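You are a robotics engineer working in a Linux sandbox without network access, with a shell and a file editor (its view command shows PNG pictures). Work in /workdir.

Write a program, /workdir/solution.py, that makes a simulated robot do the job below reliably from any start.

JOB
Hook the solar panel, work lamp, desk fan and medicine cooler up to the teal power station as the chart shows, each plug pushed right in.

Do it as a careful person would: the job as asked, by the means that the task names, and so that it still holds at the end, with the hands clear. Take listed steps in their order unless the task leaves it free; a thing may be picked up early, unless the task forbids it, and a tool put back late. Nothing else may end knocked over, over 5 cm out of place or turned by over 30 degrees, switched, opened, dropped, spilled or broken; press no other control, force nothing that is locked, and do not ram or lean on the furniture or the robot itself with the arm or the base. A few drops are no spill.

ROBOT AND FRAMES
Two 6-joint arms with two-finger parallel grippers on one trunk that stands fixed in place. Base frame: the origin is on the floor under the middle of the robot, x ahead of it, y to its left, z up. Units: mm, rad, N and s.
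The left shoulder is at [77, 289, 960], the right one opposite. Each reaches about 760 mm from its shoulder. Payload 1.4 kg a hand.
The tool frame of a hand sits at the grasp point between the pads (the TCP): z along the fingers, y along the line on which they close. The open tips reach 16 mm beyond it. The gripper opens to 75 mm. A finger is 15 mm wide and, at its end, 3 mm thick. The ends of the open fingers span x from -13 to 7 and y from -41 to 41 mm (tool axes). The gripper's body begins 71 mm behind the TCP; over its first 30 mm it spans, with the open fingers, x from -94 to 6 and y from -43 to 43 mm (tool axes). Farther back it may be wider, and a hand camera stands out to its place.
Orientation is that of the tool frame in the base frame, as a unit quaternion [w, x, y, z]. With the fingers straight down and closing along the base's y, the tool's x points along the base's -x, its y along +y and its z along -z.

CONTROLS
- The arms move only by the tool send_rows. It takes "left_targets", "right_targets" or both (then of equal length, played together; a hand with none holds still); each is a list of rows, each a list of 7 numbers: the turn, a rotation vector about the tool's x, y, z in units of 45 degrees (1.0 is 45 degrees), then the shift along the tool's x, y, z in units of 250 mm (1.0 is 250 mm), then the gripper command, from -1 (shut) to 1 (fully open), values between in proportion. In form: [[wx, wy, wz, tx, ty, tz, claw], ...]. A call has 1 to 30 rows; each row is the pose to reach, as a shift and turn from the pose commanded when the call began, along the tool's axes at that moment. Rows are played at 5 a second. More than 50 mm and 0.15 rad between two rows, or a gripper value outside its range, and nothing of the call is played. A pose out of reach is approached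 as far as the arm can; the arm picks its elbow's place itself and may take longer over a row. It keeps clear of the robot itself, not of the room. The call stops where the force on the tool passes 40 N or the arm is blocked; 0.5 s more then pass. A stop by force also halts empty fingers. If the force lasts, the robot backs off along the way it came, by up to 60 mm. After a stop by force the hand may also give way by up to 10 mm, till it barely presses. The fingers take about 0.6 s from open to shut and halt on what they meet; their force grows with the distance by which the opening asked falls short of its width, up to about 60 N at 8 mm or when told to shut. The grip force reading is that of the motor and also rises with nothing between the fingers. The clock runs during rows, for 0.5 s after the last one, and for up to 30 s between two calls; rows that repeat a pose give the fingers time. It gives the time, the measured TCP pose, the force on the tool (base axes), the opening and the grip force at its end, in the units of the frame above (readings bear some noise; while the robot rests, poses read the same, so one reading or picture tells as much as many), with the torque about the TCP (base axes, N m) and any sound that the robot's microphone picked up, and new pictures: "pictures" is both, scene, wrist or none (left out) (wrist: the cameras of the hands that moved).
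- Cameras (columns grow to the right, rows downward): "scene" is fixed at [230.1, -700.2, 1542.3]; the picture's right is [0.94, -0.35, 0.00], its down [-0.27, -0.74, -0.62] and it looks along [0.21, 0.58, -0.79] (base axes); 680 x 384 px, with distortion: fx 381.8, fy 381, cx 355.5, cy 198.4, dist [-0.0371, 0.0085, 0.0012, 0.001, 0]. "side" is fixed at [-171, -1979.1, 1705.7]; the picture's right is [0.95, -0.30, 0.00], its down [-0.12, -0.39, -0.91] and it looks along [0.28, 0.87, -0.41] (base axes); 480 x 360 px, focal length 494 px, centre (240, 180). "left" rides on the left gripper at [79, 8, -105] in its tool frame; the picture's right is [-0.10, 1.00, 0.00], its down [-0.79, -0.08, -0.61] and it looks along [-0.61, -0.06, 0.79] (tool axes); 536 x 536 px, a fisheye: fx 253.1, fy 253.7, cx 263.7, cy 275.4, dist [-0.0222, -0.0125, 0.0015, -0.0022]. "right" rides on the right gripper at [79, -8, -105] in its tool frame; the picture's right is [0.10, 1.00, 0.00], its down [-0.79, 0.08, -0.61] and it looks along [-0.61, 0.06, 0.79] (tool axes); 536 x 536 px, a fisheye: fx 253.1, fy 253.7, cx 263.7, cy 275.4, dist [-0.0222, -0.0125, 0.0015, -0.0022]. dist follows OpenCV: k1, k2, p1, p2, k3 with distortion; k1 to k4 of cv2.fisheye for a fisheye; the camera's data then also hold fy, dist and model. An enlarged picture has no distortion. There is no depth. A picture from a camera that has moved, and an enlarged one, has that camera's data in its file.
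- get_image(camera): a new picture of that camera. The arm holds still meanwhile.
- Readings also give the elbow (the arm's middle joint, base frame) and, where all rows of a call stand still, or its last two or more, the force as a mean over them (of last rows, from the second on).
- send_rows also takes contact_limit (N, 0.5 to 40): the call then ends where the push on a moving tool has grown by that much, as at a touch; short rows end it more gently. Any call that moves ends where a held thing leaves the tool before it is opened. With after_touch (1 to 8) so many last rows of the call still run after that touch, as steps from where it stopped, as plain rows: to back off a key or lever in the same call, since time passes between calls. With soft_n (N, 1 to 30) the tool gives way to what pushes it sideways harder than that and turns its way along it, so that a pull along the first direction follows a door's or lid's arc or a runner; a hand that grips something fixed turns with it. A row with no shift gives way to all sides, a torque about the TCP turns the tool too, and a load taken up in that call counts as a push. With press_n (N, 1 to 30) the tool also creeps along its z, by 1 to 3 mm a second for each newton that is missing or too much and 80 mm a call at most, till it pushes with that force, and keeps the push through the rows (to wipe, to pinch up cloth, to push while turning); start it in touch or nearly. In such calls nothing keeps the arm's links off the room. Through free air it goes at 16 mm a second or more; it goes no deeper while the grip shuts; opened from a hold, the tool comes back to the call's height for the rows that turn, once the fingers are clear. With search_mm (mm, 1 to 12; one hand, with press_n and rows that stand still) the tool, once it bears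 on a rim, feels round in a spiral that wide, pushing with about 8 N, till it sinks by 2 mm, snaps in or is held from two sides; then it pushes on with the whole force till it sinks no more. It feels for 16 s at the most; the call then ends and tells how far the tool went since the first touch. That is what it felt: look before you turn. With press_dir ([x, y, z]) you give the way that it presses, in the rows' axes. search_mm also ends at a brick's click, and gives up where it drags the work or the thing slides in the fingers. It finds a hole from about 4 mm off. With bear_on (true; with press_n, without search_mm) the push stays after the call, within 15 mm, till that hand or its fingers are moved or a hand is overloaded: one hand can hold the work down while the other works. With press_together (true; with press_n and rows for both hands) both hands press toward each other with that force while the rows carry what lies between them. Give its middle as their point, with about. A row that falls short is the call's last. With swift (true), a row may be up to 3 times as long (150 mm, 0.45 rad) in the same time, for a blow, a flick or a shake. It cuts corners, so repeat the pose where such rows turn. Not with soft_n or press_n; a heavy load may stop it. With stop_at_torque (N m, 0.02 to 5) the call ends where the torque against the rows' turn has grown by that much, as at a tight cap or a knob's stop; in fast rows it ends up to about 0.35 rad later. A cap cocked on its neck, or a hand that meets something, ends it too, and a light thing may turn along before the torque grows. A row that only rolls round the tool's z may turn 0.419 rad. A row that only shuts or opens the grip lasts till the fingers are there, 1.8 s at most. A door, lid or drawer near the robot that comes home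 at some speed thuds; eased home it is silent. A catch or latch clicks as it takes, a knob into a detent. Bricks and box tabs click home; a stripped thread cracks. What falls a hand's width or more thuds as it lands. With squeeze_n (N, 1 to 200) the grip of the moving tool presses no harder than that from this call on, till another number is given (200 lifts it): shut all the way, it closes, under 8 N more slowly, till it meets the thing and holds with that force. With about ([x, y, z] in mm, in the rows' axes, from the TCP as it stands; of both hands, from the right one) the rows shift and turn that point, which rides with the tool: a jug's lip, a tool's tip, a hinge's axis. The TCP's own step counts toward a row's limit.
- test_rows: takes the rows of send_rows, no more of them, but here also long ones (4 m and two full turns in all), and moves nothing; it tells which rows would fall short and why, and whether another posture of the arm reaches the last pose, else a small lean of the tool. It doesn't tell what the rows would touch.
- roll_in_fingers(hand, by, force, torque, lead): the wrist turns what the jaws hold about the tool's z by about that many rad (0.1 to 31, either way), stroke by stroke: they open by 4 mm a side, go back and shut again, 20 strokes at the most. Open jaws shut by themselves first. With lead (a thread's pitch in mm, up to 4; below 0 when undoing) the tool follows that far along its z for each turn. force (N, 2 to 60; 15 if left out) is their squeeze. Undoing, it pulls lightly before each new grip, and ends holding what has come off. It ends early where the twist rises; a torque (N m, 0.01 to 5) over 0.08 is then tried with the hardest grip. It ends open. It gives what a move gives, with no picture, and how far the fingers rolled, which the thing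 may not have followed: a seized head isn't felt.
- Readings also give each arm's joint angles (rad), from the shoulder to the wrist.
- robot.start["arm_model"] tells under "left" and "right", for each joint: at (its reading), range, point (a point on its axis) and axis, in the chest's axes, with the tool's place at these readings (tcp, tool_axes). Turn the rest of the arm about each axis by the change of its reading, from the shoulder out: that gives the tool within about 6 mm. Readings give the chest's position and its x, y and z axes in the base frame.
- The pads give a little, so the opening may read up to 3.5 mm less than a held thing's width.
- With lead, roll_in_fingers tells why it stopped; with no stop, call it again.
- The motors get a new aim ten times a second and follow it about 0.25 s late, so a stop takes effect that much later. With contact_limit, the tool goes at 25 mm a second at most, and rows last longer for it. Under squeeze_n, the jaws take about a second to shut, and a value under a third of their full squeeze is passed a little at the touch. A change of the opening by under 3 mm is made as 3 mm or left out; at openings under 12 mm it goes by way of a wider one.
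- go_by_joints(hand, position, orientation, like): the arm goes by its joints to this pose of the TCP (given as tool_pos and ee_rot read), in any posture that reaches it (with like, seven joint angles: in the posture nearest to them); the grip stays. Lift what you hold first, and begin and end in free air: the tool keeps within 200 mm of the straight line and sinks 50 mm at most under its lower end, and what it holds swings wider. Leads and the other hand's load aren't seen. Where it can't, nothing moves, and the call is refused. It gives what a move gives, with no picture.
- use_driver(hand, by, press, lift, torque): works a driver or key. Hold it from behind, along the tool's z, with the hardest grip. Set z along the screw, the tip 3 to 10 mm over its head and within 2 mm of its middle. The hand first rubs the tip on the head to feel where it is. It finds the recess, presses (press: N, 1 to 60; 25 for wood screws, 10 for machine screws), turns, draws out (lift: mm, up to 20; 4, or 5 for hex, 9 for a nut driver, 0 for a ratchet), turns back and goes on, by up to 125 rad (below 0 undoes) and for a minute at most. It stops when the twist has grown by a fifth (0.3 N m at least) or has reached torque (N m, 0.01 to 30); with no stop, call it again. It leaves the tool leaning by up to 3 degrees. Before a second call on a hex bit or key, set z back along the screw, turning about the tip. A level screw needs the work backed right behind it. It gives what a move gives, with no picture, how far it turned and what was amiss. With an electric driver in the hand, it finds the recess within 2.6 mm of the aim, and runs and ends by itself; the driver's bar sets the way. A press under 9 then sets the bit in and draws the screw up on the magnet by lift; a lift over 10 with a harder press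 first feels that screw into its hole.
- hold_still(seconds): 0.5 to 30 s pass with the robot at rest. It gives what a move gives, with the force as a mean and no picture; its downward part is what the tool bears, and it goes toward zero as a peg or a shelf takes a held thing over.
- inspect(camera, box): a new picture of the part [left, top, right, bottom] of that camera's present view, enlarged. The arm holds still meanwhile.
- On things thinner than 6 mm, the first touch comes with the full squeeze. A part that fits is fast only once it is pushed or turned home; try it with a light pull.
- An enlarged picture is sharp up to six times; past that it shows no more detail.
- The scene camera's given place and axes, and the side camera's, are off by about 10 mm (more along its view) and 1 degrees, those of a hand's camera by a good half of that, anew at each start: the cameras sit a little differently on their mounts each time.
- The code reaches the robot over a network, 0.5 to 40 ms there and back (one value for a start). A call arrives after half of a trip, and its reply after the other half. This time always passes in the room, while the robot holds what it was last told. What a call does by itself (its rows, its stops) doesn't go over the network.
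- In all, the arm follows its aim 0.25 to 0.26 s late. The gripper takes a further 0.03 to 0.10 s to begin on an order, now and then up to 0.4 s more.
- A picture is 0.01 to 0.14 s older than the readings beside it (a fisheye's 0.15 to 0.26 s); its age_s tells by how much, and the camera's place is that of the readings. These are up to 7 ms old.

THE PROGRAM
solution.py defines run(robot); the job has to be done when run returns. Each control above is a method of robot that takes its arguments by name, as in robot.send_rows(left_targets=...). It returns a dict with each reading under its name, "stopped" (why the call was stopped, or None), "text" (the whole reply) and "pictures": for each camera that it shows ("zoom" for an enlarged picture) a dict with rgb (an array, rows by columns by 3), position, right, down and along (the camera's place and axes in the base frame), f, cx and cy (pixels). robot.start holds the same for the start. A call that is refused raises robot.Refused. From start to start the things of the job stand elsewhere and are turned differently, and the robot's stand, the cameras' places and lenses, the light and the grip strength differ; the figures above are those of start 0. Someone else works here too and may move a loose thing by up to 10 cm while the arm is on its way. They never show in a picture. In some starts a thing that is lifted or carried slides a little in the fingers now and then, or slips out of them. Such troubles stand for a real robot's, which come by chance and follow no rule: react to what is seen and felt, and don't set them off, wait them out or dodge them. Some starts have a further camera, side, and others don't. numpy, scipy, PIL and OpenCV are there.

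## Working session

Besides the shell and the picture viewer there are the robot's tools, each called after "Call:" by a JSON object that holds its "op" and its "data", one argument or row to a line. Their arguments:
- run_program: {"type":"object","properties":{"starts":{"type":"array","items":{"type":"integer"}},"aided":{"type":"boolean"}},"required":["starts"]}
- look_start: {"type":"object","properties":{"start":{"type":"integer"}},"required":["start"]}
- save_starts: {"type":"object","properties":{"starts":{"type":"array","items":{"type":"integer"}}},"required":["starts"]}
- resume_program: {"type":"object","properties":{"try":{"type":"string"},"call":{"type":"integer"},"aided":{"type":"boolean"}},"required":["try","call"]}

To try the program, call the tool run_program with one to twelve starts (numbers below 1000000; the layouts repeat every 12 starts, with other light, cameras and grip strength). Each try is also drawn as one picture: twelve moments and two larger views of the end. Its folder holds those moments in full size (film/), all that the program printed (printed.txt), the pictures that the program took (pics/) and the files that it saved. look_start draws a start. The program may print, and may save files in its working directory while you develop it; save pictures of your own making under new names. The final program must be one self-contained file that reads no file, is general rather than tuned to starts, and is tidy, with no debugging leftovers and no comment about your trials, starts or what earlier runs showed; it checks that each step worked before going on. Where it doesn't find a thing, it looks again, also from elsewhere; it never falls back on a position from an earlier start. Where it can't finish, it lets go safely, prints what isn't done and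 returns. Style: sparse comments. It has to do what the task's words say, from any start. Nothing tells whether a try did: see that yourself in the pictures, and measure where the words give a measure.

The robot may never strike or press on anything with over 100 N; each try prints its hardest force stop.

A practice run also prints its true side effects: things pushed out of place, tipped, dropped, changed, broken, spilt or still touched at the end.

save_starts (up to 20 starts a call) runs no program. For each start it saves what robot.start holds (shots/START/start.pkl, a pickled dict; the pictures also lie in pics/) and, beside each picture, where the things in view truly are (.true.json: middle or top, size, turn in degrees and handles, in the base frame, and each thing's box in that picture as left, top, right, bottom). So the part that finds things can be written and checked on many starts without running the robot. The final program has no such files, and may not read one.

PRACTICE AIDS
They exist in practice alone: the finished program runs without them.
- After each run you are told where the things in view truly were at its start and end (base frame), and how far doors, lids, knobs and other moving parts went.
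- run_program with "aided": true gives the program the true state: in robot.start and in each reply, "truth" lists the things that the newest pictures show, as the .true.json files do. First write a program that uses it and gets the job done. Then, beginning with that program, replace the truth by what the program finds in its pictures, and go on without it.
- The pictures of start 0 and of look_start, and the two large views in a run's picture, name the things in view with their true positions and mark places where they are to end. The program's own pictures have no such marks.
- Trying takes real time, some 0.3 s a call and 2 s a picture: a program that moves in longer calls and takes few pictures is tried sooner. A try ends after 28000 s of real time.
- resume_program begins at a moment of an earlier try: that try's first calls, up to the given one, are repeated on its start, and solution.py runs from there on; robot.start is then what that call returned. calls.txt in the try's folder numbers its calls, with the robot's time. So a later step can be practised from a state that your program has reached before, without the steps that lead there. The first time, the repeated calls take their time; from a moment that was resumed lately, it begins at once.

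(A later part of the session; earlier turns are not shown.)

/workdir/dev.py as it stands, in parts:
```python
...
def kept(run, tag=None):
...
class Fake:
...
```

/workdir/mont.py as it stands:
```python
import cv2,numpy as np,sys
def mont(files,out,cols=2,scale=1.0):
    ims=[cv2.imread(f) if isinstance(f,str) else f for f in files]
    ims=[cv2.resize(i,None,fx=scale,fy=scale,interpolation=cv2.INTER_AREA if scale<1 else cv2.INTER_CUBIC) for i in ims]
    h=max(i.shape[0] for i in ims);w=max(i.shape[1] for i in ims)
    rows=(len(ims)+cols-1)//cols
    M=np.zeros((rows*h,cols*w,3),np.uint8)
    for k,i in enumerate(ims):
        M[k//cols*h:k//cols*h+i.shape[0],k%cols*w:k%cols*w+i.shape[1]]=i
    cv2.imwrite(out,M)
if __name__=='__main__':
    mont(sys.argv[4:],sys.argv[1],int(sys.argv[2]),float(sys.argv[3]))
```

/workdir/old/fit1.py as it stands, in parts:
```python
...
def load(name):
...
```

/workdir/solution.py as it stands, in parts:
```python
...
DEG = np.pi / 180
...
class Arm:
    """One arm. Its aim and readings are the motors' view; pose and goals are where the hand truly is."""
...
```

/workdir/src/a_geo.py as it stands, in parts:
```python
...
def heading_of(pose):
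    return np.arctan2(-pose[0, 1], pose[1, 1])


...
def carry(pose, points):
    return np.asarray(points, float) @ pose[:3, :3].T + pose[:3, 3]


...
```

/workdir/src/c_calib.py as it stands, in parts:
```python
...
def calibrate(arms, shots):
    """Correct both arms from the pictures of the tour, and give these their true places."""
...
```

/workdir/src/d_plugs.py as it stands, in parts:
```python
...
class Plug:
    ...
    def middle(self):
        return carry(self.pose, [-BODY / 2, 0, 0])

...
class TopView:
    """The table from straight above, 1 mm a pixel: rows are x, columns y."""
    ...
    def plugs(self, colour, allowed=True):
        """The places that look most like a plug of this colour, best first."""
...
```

```bash
cd /workdir; cat src/e_sockets.py; cat dev.py lib.py ex.py last.sh sh.py mkcal.py; ls cal runs
```

```text
# ---------------------------------------------------------------- sockets

SOCKET_Z = MAT_Z + 35.5  # a socket's frame is at its mouth, x into the device
HOLES = {"round": (6.5, 6.5), "slim": (9.5, 3.8), "wide": (13.2, 5.6)}
RIM = 0.85
# Per device: the colour of its front, and boxes round it (front, back, right, left, top) in its frame.
DEVICES = {
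    "power station": ("dark", [(0, 130, -105, 105, 87), (45, 85, -70, 70, 121)]),
    "solar panel": ("dark", [(0, 170, -48, 112, 28), (12, 170, -48, 112, 70), (35, 170, -48, 112, 140),
                             (80, 170, -48, 112, 250)]),
    "work lamp": ("yellow", [(0, 110, -43, 43, 28), (25, 90, -43, 43, 110)]),
    "desk fan": ("white", [(0, 110, -50, 50, 28), (25, 90, -55, 55, 137)]),
    "medicine cooler": ("blue", [(0, 170, -84, 41, 90)]),
}
# The chart: each lead's two sockets (label, device, place along its front, kind).
CHART = {
    "yellow": [("SOLAR IN", "power station", 75, "round"), ("SOLAR OUT", "solar panel", 0, "round")],
    "red": [("12 V OUT", "power station", -75, "round"), ("12 V IN", "medicine cooler", 0, "round")],
    "white": [("USB 1", "power station", 25, "wide"), ("LAMP 5 V", "work lamp", 0, "slim")],
    "blue": [("USB 2", "power station", -25, "wide"), ("FAN 5 V", "desk fan", 0, "slim")],
}


def face_grid(right, left, bottom, top, step):
    z, y = np.mgrid[bottom:top + 1e-6:step, right:left + 1e-6:step]
    return np.dstack([0 * y, y, z])


def details(grey, step, mask=None):
    """The picture without its shading; with a mask, only the fine details of what that lets through."""
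    image = np.sqrt(np.maximum(grey, 0))
    if mask is None:
        return blur(image, 0.3 / step) - blur(image, 5 / step)
    mask = np.ones_like(image) * mask
    fine, coarse = (blur(image * mask, size / step) / (blur(mask, size / step) + 1e-4) for size in (0.3, 1.5))
    return (fine - coarse) * mask


def socket_scores(grey, kind, step):
    """How much each pixel of an upright picture of a front looks like a socket: in a dark, and in a light front."""
    _, y, z = np.abs(face_grid(-13, 13, -8, 8, step)).transpose(2, 0, 1)
    width, height = HOLES[kind]
    outside = np.hypot(y, z) - width / 2 if kind == "round" else np.maximum(y - width / 2, z - height / 2)
    hole, ring = (np.clip(0.5 - (outside - edge) / step, 0, 1).astype(np.float32) for edge in (0, RIM))
    image, scores = details(grey, step), []
    spread = np.sqrt(np.maximum(cv2.blur(image ** 2, y.shape[::-1]) - cv2.blur(image, y.shape[::-1]) ** 2, 0) + 0.01)
    for front, rim in ((0.3, 1.0), (1.0, 0.8)):
        stencil = details(blur(0.1 + front * (1 - ring) + rim * (ring - hole), 0.3 / step), step)
        stencil = (stencil - stencil.mean()) / stencil.std() / stencil.size
        scores.append(cv2.filter2D(image, -1, stencil) / spread)
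    return np.array(scores)


def front_colour(rgb, dark):
    r, g, b = rgb / (rgb.max() + 15)
    return "yellow" if min(r, g) - b > 0.3 else "blue" if b - r > 0.25 else "dark" if dark else "white"


def spot_sockets(view):
    """What looks like a socket at the sockets' height: (kind, colour of the front, place, score)."""
    eye, rgb, spots = view.pose[:3, 3], balanced(view.rgb), []
    for x in np.arange(400, 700, 40):
        if x < eye[0] + 130:
            continue
        band = 12 + 25 * (eye[2] - SOCKET_Z) / (x - eye[0])
        grid = face_grid(-220, 220, -band, band, 0.5) + [x, eye[1], SOCKET_Z]
        pixels = view.pixels(grid)
        picture = lookup(rgb, pixels)
        places = eye + (grid - eye) * (SOCKET_Z - eye[2]) / (grid[..., 2:] - eye[2])
        usable = cv2.erode(view.shows(pixels).astype(np.uint8), np.ones((21, 35))) * (np.abs(places[..., 0] - x) < 25)
        for kind in HOLES:
            scores = socket_scores(picture.mean(2), kind, 0.5)
            score = scores.max(0)
            for i, j in np.argwhere((score * usable > 0.55) & (score == cv2.dilate(score, np.ones((15, 25))))):
                around = np.median(picture[i - 14:i + 15, max(j - 24, 0):j + 25].reshape(-1, 3), 0)
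                spots.append((kind, front_colour(around, scores[0, i, j] == score[i, j]), places[i, j], score[i, j]))
    return spots


class Device:
    def __init__(self, name):
        self.name, self.pose, self.sockets = name, None, []
        self.colour, self.boxes = DEVICES[name]

    def place_by(self, spots):
        """Put the device where the spots fit its free sockets best. Tells whether they do."""
        free = [socket for socket in self.sockets if not socket.done]
        spots = [spot for spot in spots if spot[1] == self.colour]
        old = 0.0 if self.pose is None else heading_of(self.pose)
        headings = np.arange(-24, 25, 2) * DEG if len(free) > 1 else [old]
        poses = [level(place, heading) @ frame([0, -socket.offset, 0]) for kind, _, place, score in spots
                 for socket in free for heading in headings if kind == socket.kind and score > 0.65]

        def fit(pose):
            return np.mean([max([score - (norm(carry(pose, [0, socket.offset, 0]) - place) / 20) ** 2
                                 for kind, _, place, score in spots if kind == socket.kind] + [0]) for socket in free])

        best = max(poses, key=fit, default=None)
        log('place', self.name, None if best is None else (best[:2, 3], round(heading_of(best) / DEG), round(fit(best), 2)))
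        if best is None or fit(best) < 0.68:
            return False
        self.pose = best
        return True

    def distance(self, points):
        """From each point to the device with the plugs that are in it."""
        local = carry(inv(self.pose), points)
        boxes = self.boxes + [(-40, 0, s.offset - 9, s.offset + 9, 7) for s in self.sockets if s.done]
        beyond = [np.maximum([front, right, -99] - local, local - [back, left, top])
                  for front, back, right, left, top in boxes]
        return np.min(norm(np.maximum(beyond, 0), axis=-1) + np.minimum(np.max(beyond, -1), 0), 0)


class Socket:
    STEP = 0.25
    LABEL = (-36, 36, -9, 23)

    def __init__(self, label, device, offset, kind, colour):
        self.label, self.device, self.offset, self.kind, self.colour = label, device, offset, kind, colour
        self.done, self.face = False, None
        device.sockets.append(self)

    @property
    def pose(self):
        return self.device.pose @ frame([0, self.offset, 0])

    @pose.setter
    def pose(self, pose):
        self.device.pose = pose @ frame([0, -self.offset, 0])

    def ray_in(self, view):
        pixels = view.pixels(carry(self.pose, face_grid(-35, 35, -25, 25, self.STEP)))
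        scores = socket_scores(lookup(view.grey, pixels), self.kind, self.STEP).max(0)[40:-40, 52:-52]
        log('ray', self.label, scores.max())
        if scores.max() < 0.65:
            return None
        z, y = peak_of(scores) * self.STEP - [15, 22]
        return unit(carry(self.pose, [0, y, z]) - view.pose[:3, 3])

    def measure(self, views):
        """Place the socket from two pictures and remember its label. Tells whether both show it."""
        rays, eyes = [self.ray_in(view) for view in views], [view.pose[:3, 3] for view in views]
        if any(ray is None for ray in rays):
            return False
        across = [np.eye(3) - np.outer(ray, ray) for ray in rays]
        place = np.linalg.solve(sum(across) + np.diag([0, 0, 0.25]),
                                sum(a @ eye for a, eye in zip(across, eyes)) + [0, 0, 0.25 * SOCKET_Z])
        mouths = [eye + ray * (ray @ (place - eye)) for eye, ray in zip(eyes, rays)]
        label = face_grid(-32, 32, 8, 24, self.STEP)

        def likeness(heading):
            a, b = (details(lookup(view.grey, view.pixels(carry(level(mouth, heading), label))), self.STEP)
                    for view, mouth in zip(views, mouths))
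            return np.sum(a * b) / norm(a) / norm(b)

        scores = np.array([likeness(heading * DEG) for heading in range(-30, 31, 2)])
        heading = (2 * peak_of(scores)[0] - 30) * DEG
        log('measure', self.label, place, place - self.pose[:3, 3], heading / DEG, scores.max())
        if scores.max() < 0.6:
            return False
        self.pose, self.face = level(place, heading), (views[0], level(mouths[0], heading))
        return True

    def follow(self, view, plug, reach):
        """Correct the socket's place by what a picture shows of its label beside the fingers. Returns the likeness."""
        grid = face_grid(*(self.LABEL + reach * np.array([-1, 1, -1, 1])), self.STEP)
        pixels = view.pixels(carry(self.pose, grid))
        hidden = np.vstack([body_of(plug.kind) * [1, 1.25, 1.25], [(-BODY, y, z) for y in (-30, 30) for z in (0, -30)]])
        clear = cv2.erode(view.clear, np.ones((7, 7)))
        cv2.fillConvexPoly(clear, cv2.convexHull(view.pixels(carry(plug.pose, hidden)).astype(np.int32)), 0)
        mask = (view.shows(pixels) * lookup(clear, pixels) > 0.99).astype(np.float32)
        seen = details(lookup(view.grey, pixels), self.STEP, mask)
        known, pose = self.face
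        face = details(lookup(known.grey, known.pixels(carry(pose, face_grid(*self.LABEL, self.STEP)))), self.STEP, 1)
        product, energy, known_energy = (cv2.matchTemplate(a, b, cv2.TM_CCORR) for a, b in
                                         ((seen, face), (seen ** 2, np.ones_like(face)), (mask, face ** 2)))
        scores = product / np.sqrt((energy + 100) * (known_energy + 100))
        z, y = peak_of(scores) * self.STEP - reach
        log('follow', round(y, 2), round(z, 2), scores.max())
        self.dbg = (seen, face)  #dev
        if scores.max() > 0.5:
            self.pose = self.pose @ frame([0, y, z])
        return scores.max()
import pickle, time, os, traceback
np.set_printoptions(precision=2, suppress=True, linewidth=250)
_LOG = [None]; _T = [0.0, 0]
def log(*a):
    a = [round(float(v), 2) if isinstance(v, (float, np.floating)) else v for v in a]
    print(f'[{_T[1]} {_T[0]:.0f}s]', *a, file=_LOG[0], flush=True)
class Spy:
    def __init__(s, robot):
        s._r = robot; s.start = robot.start; s.Refused = robot.Refused; _LOG[0] = open('log.txt', 'w'); s.truth = robot.start.get('truth')
    def __getattr__(s, name):
        if name.startswith('_'): raise AttributeError(name)
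        def f(**kw):
            r = getattr(s._r, name)(**kw); _T[1] += 1; _T[0] = r.get('time_s', _T[0])
            if r.get('truth'): s.truth = r['truth']
            odd = [l for l in r['text'].split('\n') if not l.startswith(('left_', 'right_', 'time_s', 'chest', 'left joints', 'right joints', 'stops so')) and 'times; it has' not in l and l.strip()]
            if odd and name != 'get_image': log('REPLY', name, odd)
            return r
        return f
def pack(v):
    d = dict(v.__dict__); d['rgb'] = cv2.imencode('.png', v.rgb.astype(np.uint8))[1]; d['clear'] = cv2.imencode('.png', v.clear.astype(np.uint8))[1]; del d['grey']; return d
def unpack(d):
    v = View.__new__(View); v.__dict__.update(d); v.rgb = cv2.imdecode(d['rgb'], 1).astype(np.float32); v.clear = cv2.imdecode(d['clear'], 0).astype(np.float32); v.grey = v.rgb.mean(2); return v
def keep(tag, view=None, **kw):
    if _LOG[0] is None: return
    with open('keep.pkl', 'ab') as f: pickle.dump(dict(tag=tag, call=_T[1], view=pack(view) if view is not None else None, **kw), f)
def kept(run, tag=None):
    out = []
    with open(f'/workdir/runs/{run}/keep.pkl', 'rb') as f:
        while True:
            try: d = pickle.load(f)
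            except EOFError: return out
            if tag is None or d['tag'] == tag:
                if d['view'] is not None: d['view'] = unpack(d['view'])
                out.append(d)
class Fake:
    def __init__(s, start): s.start = start
import io
def checkpoint(tag, obj):
    if _LOG[0] is None: return
    class P(pickle.Pickler):
        def persistent_id(s, o):
            if isinstance(o, (Spy, Fake)): return 'robot'
            if isinstance(o, type) and o.__name__ in globals() and globals()[o.__name__] is o and o.__module__ == Spy.__module__: return o.__name__
            if isinstance(o, dict) and 'time_s' in o and 'pictures' in o: return ('reply', {k: v for k, v in o.items() if k not in ('pictures', 'truth')})
            if isinstance(o, View): return ('view', pack(o))
    b = io.BytesIO(); P(b).dump(obj)
    with open('check.pkl', 'ab') as f: pickle.dump((_T[1], tag, b.getvalue()), f)
    log('CHECKPOINT', tag)
def restore(run, call, robot):
    class U(pickle.Unpickler):
        def persistent_load(s, p):
            if isinstance(p, tuple): return p[1] if p[0] == 'reply' else unpack(p[1])
            return robot if p == 'robot' else globals()[p]
    with open(f'/workdir/runs/{run}/check.pkl', 'rb') as f:
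        while True:
            c, tag, b = pickle.load(f)
            if c == call: _T[1] = call; return U(io.BytesIO(b)).load()
def start_number(start):
    import glob
    for f in glob.glob('/workdir/cal/*.pkl'):
        d = pickle.load(open(f, 'rb'))
        if norm(np.array(d['key']) - start['pictures']['scene']['position']) < 0.01: return d
def cached_arms(robot):
    arms = [Arm(robot, s) for s in ('left', 'right')]
    for a, c in zip(arms, start_number(robot.start)['cal']): a.offsets, a.mount, a.shift = c
    return arms
def up(v): return np.ascontiguousarray(v.rgb[::-1, ::-1, ::-1].astype(np.uint8))
def draw_plug(im, v, p, col=(0, 255, 0)):
    h = cv2.convexHull(v.pixels(carry(p.pose, body_of(p.kind))).astype(np.float32))[:, 0]; n = np.array(v.grey.shape[::-1]) - 1
    cv2.polylines(im, [((n - h) * 8).astype(np.int32)], True, col, 1, cv2.LINE_AA, 3)
    cv2.circle(im, tuple(int(t) for t in n - v.pixels(carry(p.pose, [KINDS[p.kind][2], 0, 0]))), 3, col, -1); return im
import glob
for _f in sorted(glob.glob('/workdir/src/*.py'))+['/workdir/dev.py']: exec(compile(open(_f).read(),_f,'exec'))
from mont import mont
def dither(a,goal,rows=16,amp=2.0):
    q=a.motor_angles(goal)
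    return a.play([a.forward(q+STICTION*amp*(1-k/rows)*(1 if k//2%2 else -1)) for k in range(rows)]+[a.forward(q)]*2)
def show(a,tag,goal=None):
    e=gap_between(a.pose,goal) if goal is not None else np.zeros(6);c=gap_between(a.aim,a.forward(a.joints))
    log(tag,'pos',a.pose[:3,3],'off',e[:3],e[3:]/DEG,'cmd',c[:3],c[3:]/DEG,'F',a.force,'T',a.reply[a.side+'_torque'],'gap',a.gap,a.reply[a.side+'_grip_force'])
def grab(a,c,h,W=None,tilt=42):
    T=level([*c,742],h*DEG);g=tool_at(carry(T,[-10,0,15.5]),h*DEG,tilt*DEG)
    a.opening=32;a.go(frame([0,0,90])@g,frame([0,0,20])@g);dither(a,frame([0,0,20])@g);show(a,'above',g)
    a.go(frame([0,0,-6])@g,step=4,settle=2);show(a,'down',g)
    if W:keep('w',W.zoom(g[:3,3],90))
    a.opening=0;a.wait(6);show(a,'shut',g)
    if W:keep('w',W.zoom(g[:3,3],90))
    a.go(frame([0,0,60])@g,step=10,settle=2);show(a,'up',g);keep('own',a.zoom(a.pose[:3,3],70),pose=a.pose,gap=a.gap)
    if W:keep('w',W.zoom(a.pose[:3,3],90))
def pushed(a,goal,tip,F):
    q=a.motor_angles(goal);J=a.jacobian(q+a.offsets,carry(goal,tip)-a.shift)[:3]/1000
    return a.forward(q+J.T@F/STIFFNESS)
def tip_of(f,u,tilt=42): return carry(inv(tool_at((0,0,0),0,tilt*DEG)),[f,0,u])
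class Push:
    def __init__(s,a,S,f,u,length,W=None):
        s.a,s.S,s.f,s.u,s.length,s.W=a,S,f,u,length,W;s.tip=tip_of(f,-u)
    def G(s,p,rot=(0,0,0)): return s.S@frame(p,turn(np.array(rot)*DEG))@tool_at((-s.f,0,s.u),0,42*DEG)
    def at(s): return carry(inv(s.S)@s.a.pose,s.tip)
    def cmd(s,p,F,dq=0,rot=(0,0,0)):
        a=s.a;g=s.G(p,rot);a.load=a.jacobian(a.link_angles(),carry(a.pose,s.tip)-a.shift)[:3].T@s.S[:3,:3]@F/1000
        return a.forward(a.motor_angles(g)+a.load/STIFFNESS+dq)
    def st(s,t):
        a=s.a;keep('k',q=a.joints,qc=a.solve(a.aim,a.joints),J=a.jacobian(a.joints,a.forward(a.joints)[:3,3]),F=a.force,T=a.reply[a.side+'_torque']);log(t,'tip',s.at(),'rot',gap_between(a.pose,s.G((0,0,0)))[3:]/DEG,'F',a.force,a.reply[a.side+'_torque'],a.gap)
    def push(s,p,F,amp=0,rows=8,rot=(0,0,0)):
        a=s.a;aims=between(a.aim,s.cmd(p,F,rot=rot),8)
        if amp:
            for k in range(rows):
                ph=k*np.pi/2;aims.append(s.cmd(p,np.array(F)+amp*np.array([0,np.cos(ph),np.sin(ph)])*min(1,(rows-k)/5),rot=rot))
        aims+=[s.cmd(p,F,rot=rot)]*3
        r=a.play(aims);s.st(f'p={np.array(p,float)} F={F} amp={amp}');return r
    def see(s): keep('w',s.W.zoom(carry(s.S,[-20,0,0]),70))
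def plug_in(R,L,S,length,down=0.6,top=30):
    P=Push(R,S,24+length-.4,9,length,L);Q=lambda p:R.motor_angles(P.G(p))
    R.go(frame([0,0,30])@P.G((-60,0,0)),P.G((-32,0,0)))
    R.play([R.forward(Q((d,0,0))) for d in np.arange(-26,-3.9,2)]);D=Q((-4,0,0))-R.joints
    keep('own',R.zoom(S[:3,3],110),pose=R.pose,gap=R.gap,S=S)
    for y,z in((0,0),(0,1.5),(0,-1.5),(1.5,0),(-1.5,0),(0,3),(0,-3),(2,2),(-2,2),(2,-2),(-2,-2)):
        R.load[:]=0;R.play(between(R.aim,R.forward(Q((-28,0,0))),10))
        R.play([R.forward(Q((d,y,z))+D) for d in np.arange(-22,.1,2)]);P.st(f'in {y} {z}')
        P.push((0,y,z),[6,0,-1])
        if P.at()[0]>0.9:break
    keep('own',R.zoom(S[:3,3],110),pose=R.pose,gap=R.gap,S=S);checkpoint('in',[L,R])
    for F in range(9,top+1,3):
        P.push(P.at(),[F,0,round(-down*F,1)])
        if 'snap' in R.reply['text'] or P.at()[0]>length+8:break
    log({k:v for k,v in R.reply.items() if 'snap' in str(v) and k!='text'})
    P.push(P.at(),[F/2,0,round(-down*F/2,1)]);P.push(P.at(),[0,0,0]);keep('own',R.zoom(S[:3,3],110),pose=R.pose,gap=R.gap,S=S)
    R.opening=32;R.wait(4);R.go(frame([-15,0,50])@R.pose,step=10,settle=2);keep('own',R.zoom(S[:3,3],110),pose=R.pose,gap=R.gap,S=S)
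    R.go(frame([-60,0,60])@R.pose)
cd /workdir; r=$(ls runs | tail -1); echo $r; grep -v CHECKPOINT runs/$r/log.txt | cut -c1-260; tail -5 runs/$r/printed.txt; python3 sh.py $r ${1:-w,own} ${2:-4} ${3:-0.6}
from lib import *
import sys
run=sys.argv[1];tags=sys.argv[2].split(',');cols=int(sys.argv[3]);sc=float(sys.argv[4])
ks=[k for k in kept(run) if k['tag'] in tags and k['view'] is not None]
if len(sys.argv)>5: ks=[k for k in ks if int(sys.argv[5])<=k['call']<=int(sys.argv[6])]
ims=[]
for k in ks:
    im=up(k['view']);cv2.putText(im,f"{k['tag']} {k['call']}",(5,25),0,0.9,(255,0,255),2);ims.append(im)
mont(ims,'v/a.png',cols,sc)
from lib import *
import sys
for run in sys.argv[1:]:
    st=kept(run,'start')[0]['start'];R=Fake(st);arms=[Arm(R,s) for s in('left','right')];A={a.side:a for a in arms}
    shots=[(A[k['side']],k['view']) for k in kept(run,'tour')]
    calibrate(arms,shots)
    pickle.dump(dict(key=st['pictures']['scene']['position'],cal=[(a.offsets,a.mount,a.shift) for a in arms]),open(f"cal/{run.split('start')[1]}.pkl",'wb'))
cal:
0.pkl
1.pkl
2.pkl

runs:
002_start0
003_start0
003_start1
003_start2
004_start0
005_start0
005_start1
005_start2
006_start0
007_start0
008_start0
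009_start0
010_start0
011_start0
012_start0
013_start0
```

View /workdir/start0/pics/000_scene.png

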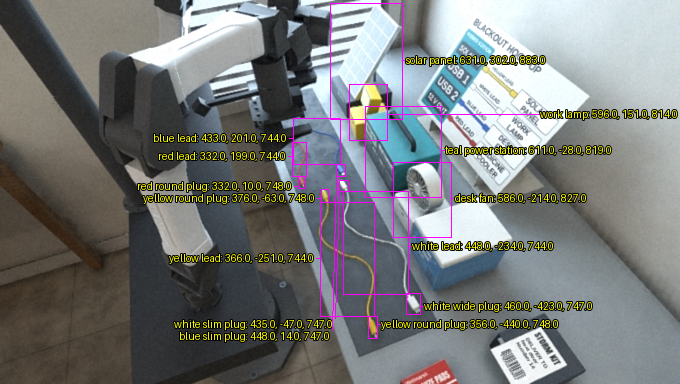

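```bash
cd /workdir; ls shots/0 shots/0/pics; python3 - <<'E'
import json,glob
d=json.load(open(glob.glob('/workdir/shots/0/pics/*scene.true.json')[0]))
print(json.dumps(d)[:1800])
for s in range(12):
    T={}
    for f in glob.glob(f'/workdir/shots/{s}/pics/*.true.json'):
        d=json.load(open(f))
        d=d if isinstance(d,list) else d.get('things',d)
        for t in d:
            p=t.get('middle') or t.get('top')
            T[(t['name'],round(p[1]))]=(round(p[0]),round(p[1]),t.get('turn_deg',t.get('turn')))
    print(s,'; '.join(f"{k[0].replace(' plug','').replace('teal power ','')} {v}" for k,v in sorted(T.items()) if 'plug' in k[0] or 'station' in k[0]))
E
```

```text
shots/0:
pics
start.pkl

shots/0/pics:
000_left.json
000_left.png
000_left.true.json
000_right.json
000_right.png
000_right.true.json
000_scene.json
000_scene.png
000_scene.true.json
000_side.json
000_side.png
000_side.true.json
{"time_s": 0.0, "things": [{"name": "yellow lead", "centre": [366.0, -251.0, 744.0], "corners": [[357.0, -419.0, 748.0], [357.0, -419.0, 748.0], [375.0, -84.0, 748.0], [375.0, -84.0, 748.0]], "top_z": 748.0, "box": [320, 202, 374, 316]}, {"name": "yellow round plug", "centre": [376.0, -63.0, 748.0], "size": [13.0, 13.0, 48.0], "yaw": -3.0, "tilt": 90, "foot_top_z": [742.0, 755.0], "box": [321, 189, 328, 202]}, {"name": "yellow round plug", "centre": [356.0, -440.0, 748.0], "size": [13.0, 13.0, 48.0], "yaw": 177.0, "tilt": 90, "foot_top_z": [742.0, 755.0], "box": [368, 316, 377, 338]}, {"name": "white lead", "centre": [448.0, -234.0, 744.0], "corners": [[458.0, -401.0, 747.0], [458.0, -401.0, 747.0], [437.0, -67.0, 747.0], [437.0, -67.0, 747.0]], "top_z": 747.0, "box": [343, 191, 408, 294]}, {"name": "white slim plug", "centre": [435.0, -47.0, 747.0], "size": [13.0, 11.0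, 44.0], "yaw": 4.0, "tilt": 90, "foot_top_z": [742.0, 753.0], "box": [339, 180, 348, 191]}, {"name": "white wide plug", "centre": [460.0, -423.0, 747.0], "size": [17.0, 11.0, 47.0], "yaw": -176.0, "tilt": 90, "foot_top_z": [742.0, 753.0], "box": [406, 293, 420, 314]}, {"name": "blue lead", "centre": [433.0, 201.0, 744.0], "corners": [[446.0, 34.0, 747.0], [446.0, 34.0, 747.0], [420.0, 368.0, 747.0], [420.0, 368.0, 747.0]], "top_z": 747.0, "box": [293, 118, 340, 164]}, {"name": "blue wide plug", "centre": [418.0, 389.0, 747.0], "size": [17.0, 11.0, 47.0], "yaw": 5.0, "tilt": 90, "foot_top_z": [742.0, 753.0]}, {"name": "blue slim plug", "centre": [448.0, 14.0, 747.0], "size": [13.0, 11.0, 44.0], "yaw": -176.0, "tilt": 90, "foot_top_z": [742.0, 753.0], "box": [336, 164, 345, 176]}, {"name": "red lead", "centre": [332.0, 199.0, 744.0], "corners": [[332.0, 32.0, 748.0], [332.0, 32.0, 748.0], [331.0, 367.0, 74Traceback (most recent call last):
  File "<stdin>", line 11, in <module>
TypeError: 'NoneType' object is not subscriptable
```

```bash
cd /workdir; cat > t4.py <<'E'
from lib import *
ims=[]
for run in ('005_start0','005_start1','005_start2'):
    st=kept(run,'start')[0]['start'];R=Fake(st);arms=[Arm(R,s) for s in('left','right')];A={a.side:a for a in arms}
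    shots=[(A[k['side']],k['view']) for k in kept(run,'tour')]
    t=time.time();calibrate(arms,shots);print(time.time()-t)
    t=time.time();top=TopView([v for i,(a,v) in enumerate(shots) if i%12<3]);print(time.time()-t)
    im=np.ascontiguousarray(top.rgb[:,:,::-1].clip(0,255).astype(np.uint8))
    for c in CHART:
        t=time.time();ps=top.plugs(c);print(c,[(p.middle[:2],round(heading_of(p.pose)/DEG),round(float(p.score),2)) for p in ps],round(time.time()-t,2))
        for p in ps[:2]:
            a=(p.middle[:2]-top.corner)[::-1];b=(carry(p.pose,[15,0,0])[:2]-top.corner)[::-1]
            cv2.arrowedLine(im,tuple(a.astype(int).tolist()),tuple(b.astype(int).tolist()),(0,255,0),1)
    ims.append(im[::-1,::-1])
cv2.imwrite('v/a.png',np.vstack(ims))
E
python3 t4.py
```

```text
[0 0s] calib 3896 0.17 0.48 [(array([-1.35, -0.24,  0.16,  7.9 , -1.11,  1.35]), array([  78.21,   17.1 , -106.21]), array([ 27.74, -10.54,  -7.07])), (array([ 0.36,  0.04, -0.07, -0.78, -0.62,  2.79]), array([  78.19,  -11.08, -107.78]), array([ -2.3 , -14.81,   2.68]))]
6.351553440093994
0.46319580078125
yellow [(array([ 356., -452.]), -90, 1.0), (array([372., -72.]), 90, 0.98), (array([536., 122.]), -90, 0.69), (array([552., 184.]), -170, 0.66)] 0.17
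red [(array([322., 380.]), 90, 1.0), (array([326.,  -2.]), -90, 1.0), (array([ 380., -642.]), -60, 0.71), (array([ 470., -600.]), 100, 0.67)] 0.17
white [(array([ 460., -434.]), -80, 0.96), (array([432., -54.]), 90, 0.93), (array([ 588., -352.]), 80, 0.83), (array([282., 214.]), -80, 0.72)] 0.65
blue [(array([444.,   4.]), -80, 1.0), (array([ 348., -676.]), 90, 0.71), (array([408., 374.]), 90, 0.7), (array([ 482., -682.]), -60, 0.59)] 0.29
[0 0s] calib 4312 0.16 1.87 [(array([ 0.42,  0.15, -0.19,  2.78, -0.32,  0.18]), array([  71.76,    8.37, -107.9 ]), array([11.31,  1.69,  0.14])), (array([-0.13,  0.33, -0.09,  2.04,  1.26, -2.69]), array([  86.76,   -4.46, -116.82]), array([4.3 , 5.11, 2.42]))]
5.892383098602295
0.44321727752685547
yellow [(array([ 340., -444.]), -90, 1.0), (array([344., -64.]), 90, 0.99), (array([610., 122.]), -180, 0.78), (array([564., 104.]), -150, 0.77)] 0.12
red [(array([344.,   4.]), -90, 1.0), (array([352., 384.]), 90, 1.0), (array([ 356., -578.]), 90, 0.72), (array([ 366., -632.]), -70, 0.71)] 0.18
white [(array([ 414., -438.]), -90, 0.97), (array([422., -54.]), 90, 0.96), (array([ 572., -368.]), 80, 0.88), (array([ 594., -452.]), 100, 0.88)] 0.86
blue [(array([418.,   6.]), -90, 1.0), (array([414., 384.]), 90, 0.95), (array([ 336., -668.]), 90, 0.7), (array([ 336., -698.]), 90, 0.67)] 0.33
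[0 0s] calib 4496 0.16 2.18 [(array([ 0.02,  0.57, -0.12, -1.32,  0.82, -0.09]), array([  88.55,    6.37, -115.45]), array([-6.03, -1.82,  5.98])), (array([-0.16,  0.49, -0.13, -0.97, -0.97,  1.69]), array([  79.22,   -7.14, -103.44]), array([-3.29, -2.24,  4.2 ]))]
5.587030410766602
0.4055600166320801
yellow [(array([ 350., -412.]), -90, 1.0), (array([332., -32.]), 90, 0.99), (array([562., 194.]), 80, 0.68), (array([568., 128.]), 160, 0.67)] 0.12
red [(array([396., -58.]), -100, 1.0), (array([444., 318.]), 80, 1.0), (array([ 372., -630.]), -70, 0.73), (array([ 458., -628.]), 10, 0.73)] 0.16
white [(array([452.,  18.]), 90, 0.95), (array([ 462., -364.]), -90, 0.94), (array([ 580., -342.]), 90, 0.88), (array([588.,  18.]), -100, 0.81)] 0.63
blue [(array([404.,  18.]), -90, 1.0), (array([410., 392.]), 90, 0.92), (array([ 342., -664.]), 90, 0.71), (array([ 568., -450.]), -30, 0.63)] 0.29
```

View /workdir/v/a.png

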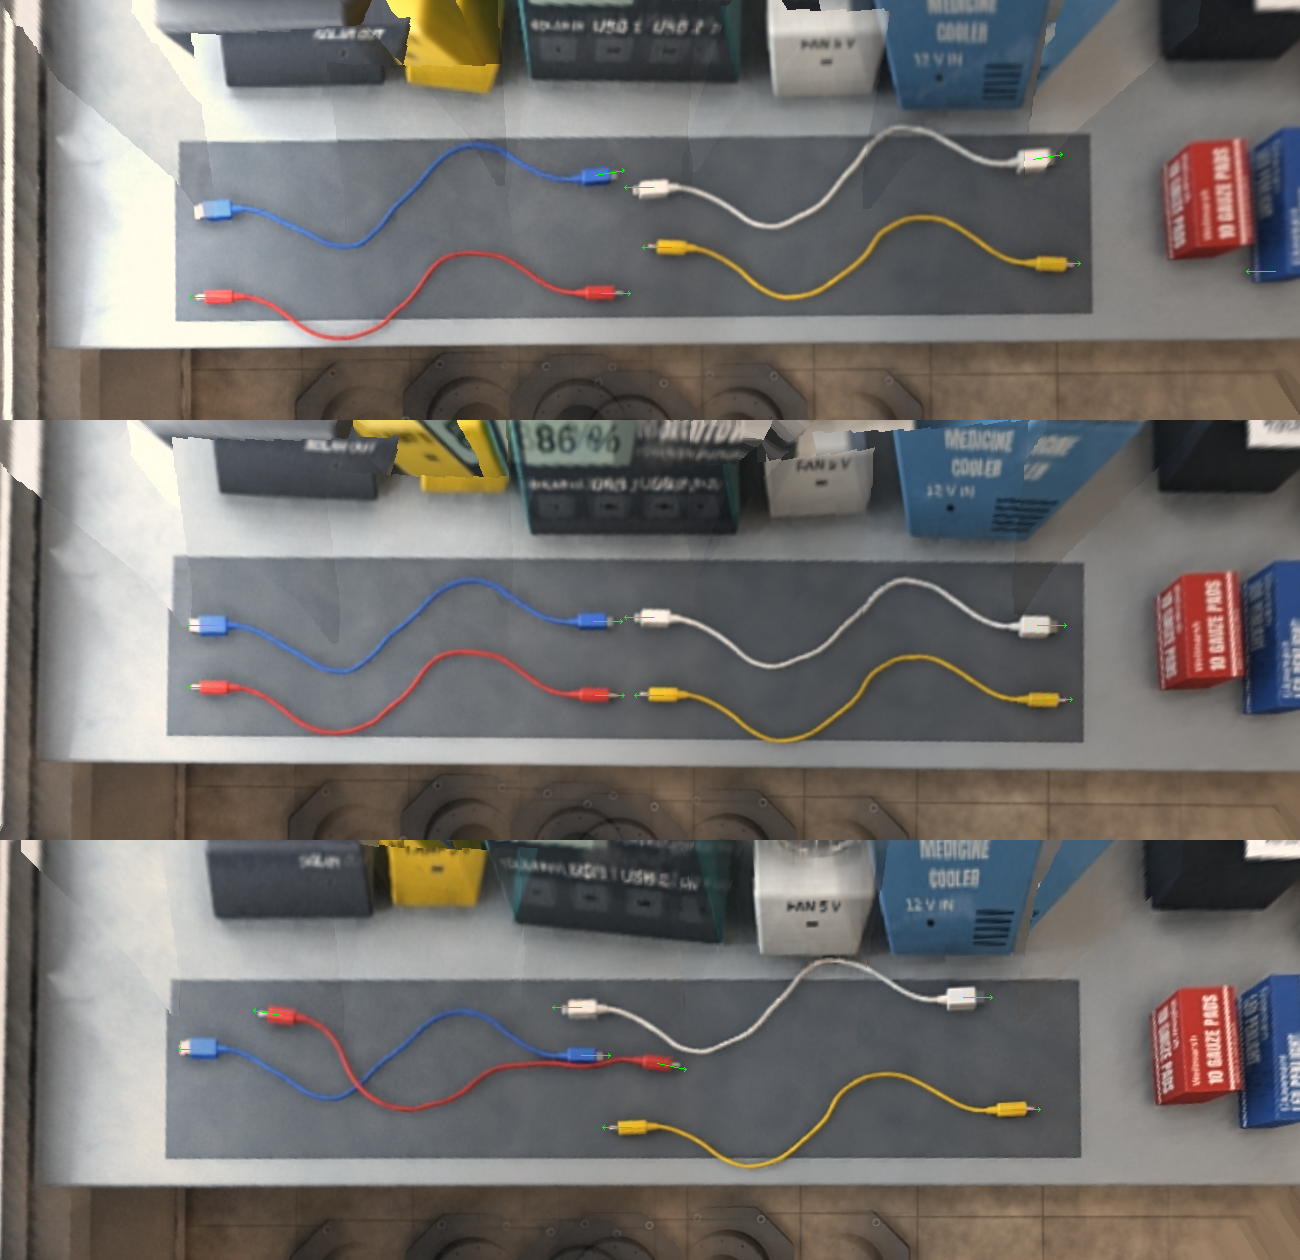

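```bash
cd /workdir; python3 - <<'E'
import json,glob
for s in range(12):
    T={}
    for f in glob.glob(f'/workdir/shots/{s}/pics/*.true.json'):
        for t in json.load(open(f))['things']:
            p=t.get('centre')
            if p: T[(t['name'],round(p[1]))]=(round(p[0]),round(p[1]),t.get('yaw'))
    print(s,'; '.join(f"{k[0].replace(' plug','').replace('teal power ','').replace(' round','')} {v[0]},{v[1]}" for k,v in sorted(T.items()) if 'plug' in k[0] or 'station' in k[0]))
T={}
for f in glob.glob(f'/workdir/shots/0/pics/*.true.json'):
    for t in json.load(open(f))['things']:
        if 'plug' not in t['name'] and 'lead' not in t['name']: T[t['name']]={k:v for k,v in t.items() if k not in('box','name')}
for k,v in T.items(): print(k,v)
E
```

```text
0 blue slim 448,14; blue wide 418,389; red 332,10; red 331,388; station 611,-28; white slim 435,-47; white wide 460,-423; yellow 356,-440; yellow 376,-63
1 blue slim 424,11; blue wide 418,387; red 350,7; red 355,385; station 579,-30; white slim 428,-56; white wide 422,-432; yellow 349,-441; yellow 351,-63
2 blue slim 409,18; blue wide 417,395; red 402,-58; red 450,317; station 601,-24; white slim 457,14; white wide 468,-362; yellow 355,-412; yellow 337,-34
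3 blue slim 452,-47; blue wide 439,330; red 341,-46; red 359,332; station 599,-74; white slim 438,-114; white wide 449,-490; yellow 353,-473; yellow 402,-98
4 blue slim 347,-94; blue wide 340,284; red 349,-8; red 405,354; station 542,-14; white slim 395,-65; white wide 374,-438; yellow 381,-349; yellow 410,29
5 blue slim 424,-59; blue wide 424,318; red 392,-48; red 338,326; station 579,-78; white slim 459,-55; white wide 415,-429; yellow 352,-490; yellow 370,-112
6 blue slim 445,-89; blue wide 426,287; red 335,-91; red 338,287; station 580,-125; white slim 468,-163; white wide 454,-540; yellow 394,-543; yellow 389,-164
7 blue slim 370,-96; blue wide 363,280; red 336,-130; red 302,247; station 550,-130; white slim 410,-143; white wide 395,-519; yellow 302,-546; yellow 304,-167
8 blue slim 364,16; blue wide 383,392; red 290,0; red 294,378; station 527,-31; white slim 398,-43; white wide 387,-419; yellow 339,-440; yellow 289,-65
9 blue slim 464,-86; blue wide 468,291; red 393,-87; red 380,291; station 616,-126; white slim 411,-156; white wide 417,-533; yellow 350,-537; yellow 345,-158
10 blue slim 438,60; blue wide 459,436; red 381,5; red 355,383; station 588,32; white slim 439,-1; white wide 460,-377; yellow 355,-366; yellow 337,12
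11 blue slim 362,-98; blue wide 371,279; red 330,-92; red 327,286; station 530,-125; white slim 405,-144; white wide 384,-520; yellow 285,-539; yellow 346,-166
work lamp {'centre': [596.0, 151.0, 814.0], 'size': [86.0, 110.0, 147.0], 'yaw': -98.0, 'tilt': 0, 'foot_top_z': [740.0, 887.0]}
teal power station {'centre': [611.0, -28.0, 819.0], 'size': [210.0, 130.0, 158.0], 'yaw': -91.0, 'tilt': 0, 'foot_top_z': [740.0, 898.0]}
solar panel {'centre': [631.0, 302.0, 883.0], 'size': [160.0, 172.0, 285.0], 'yaw': -90.0, 'tilt': 0, 'foot_top_z': [740.0, 1025.0]}
desk fan {'centre': [586.0, -214.0, 827.0], 'size': [110.0, 110.0, 174.0], 'yaw': -89.0, 'tilt': 0, 'foot_top_z': [740.0, 914.0]}
```

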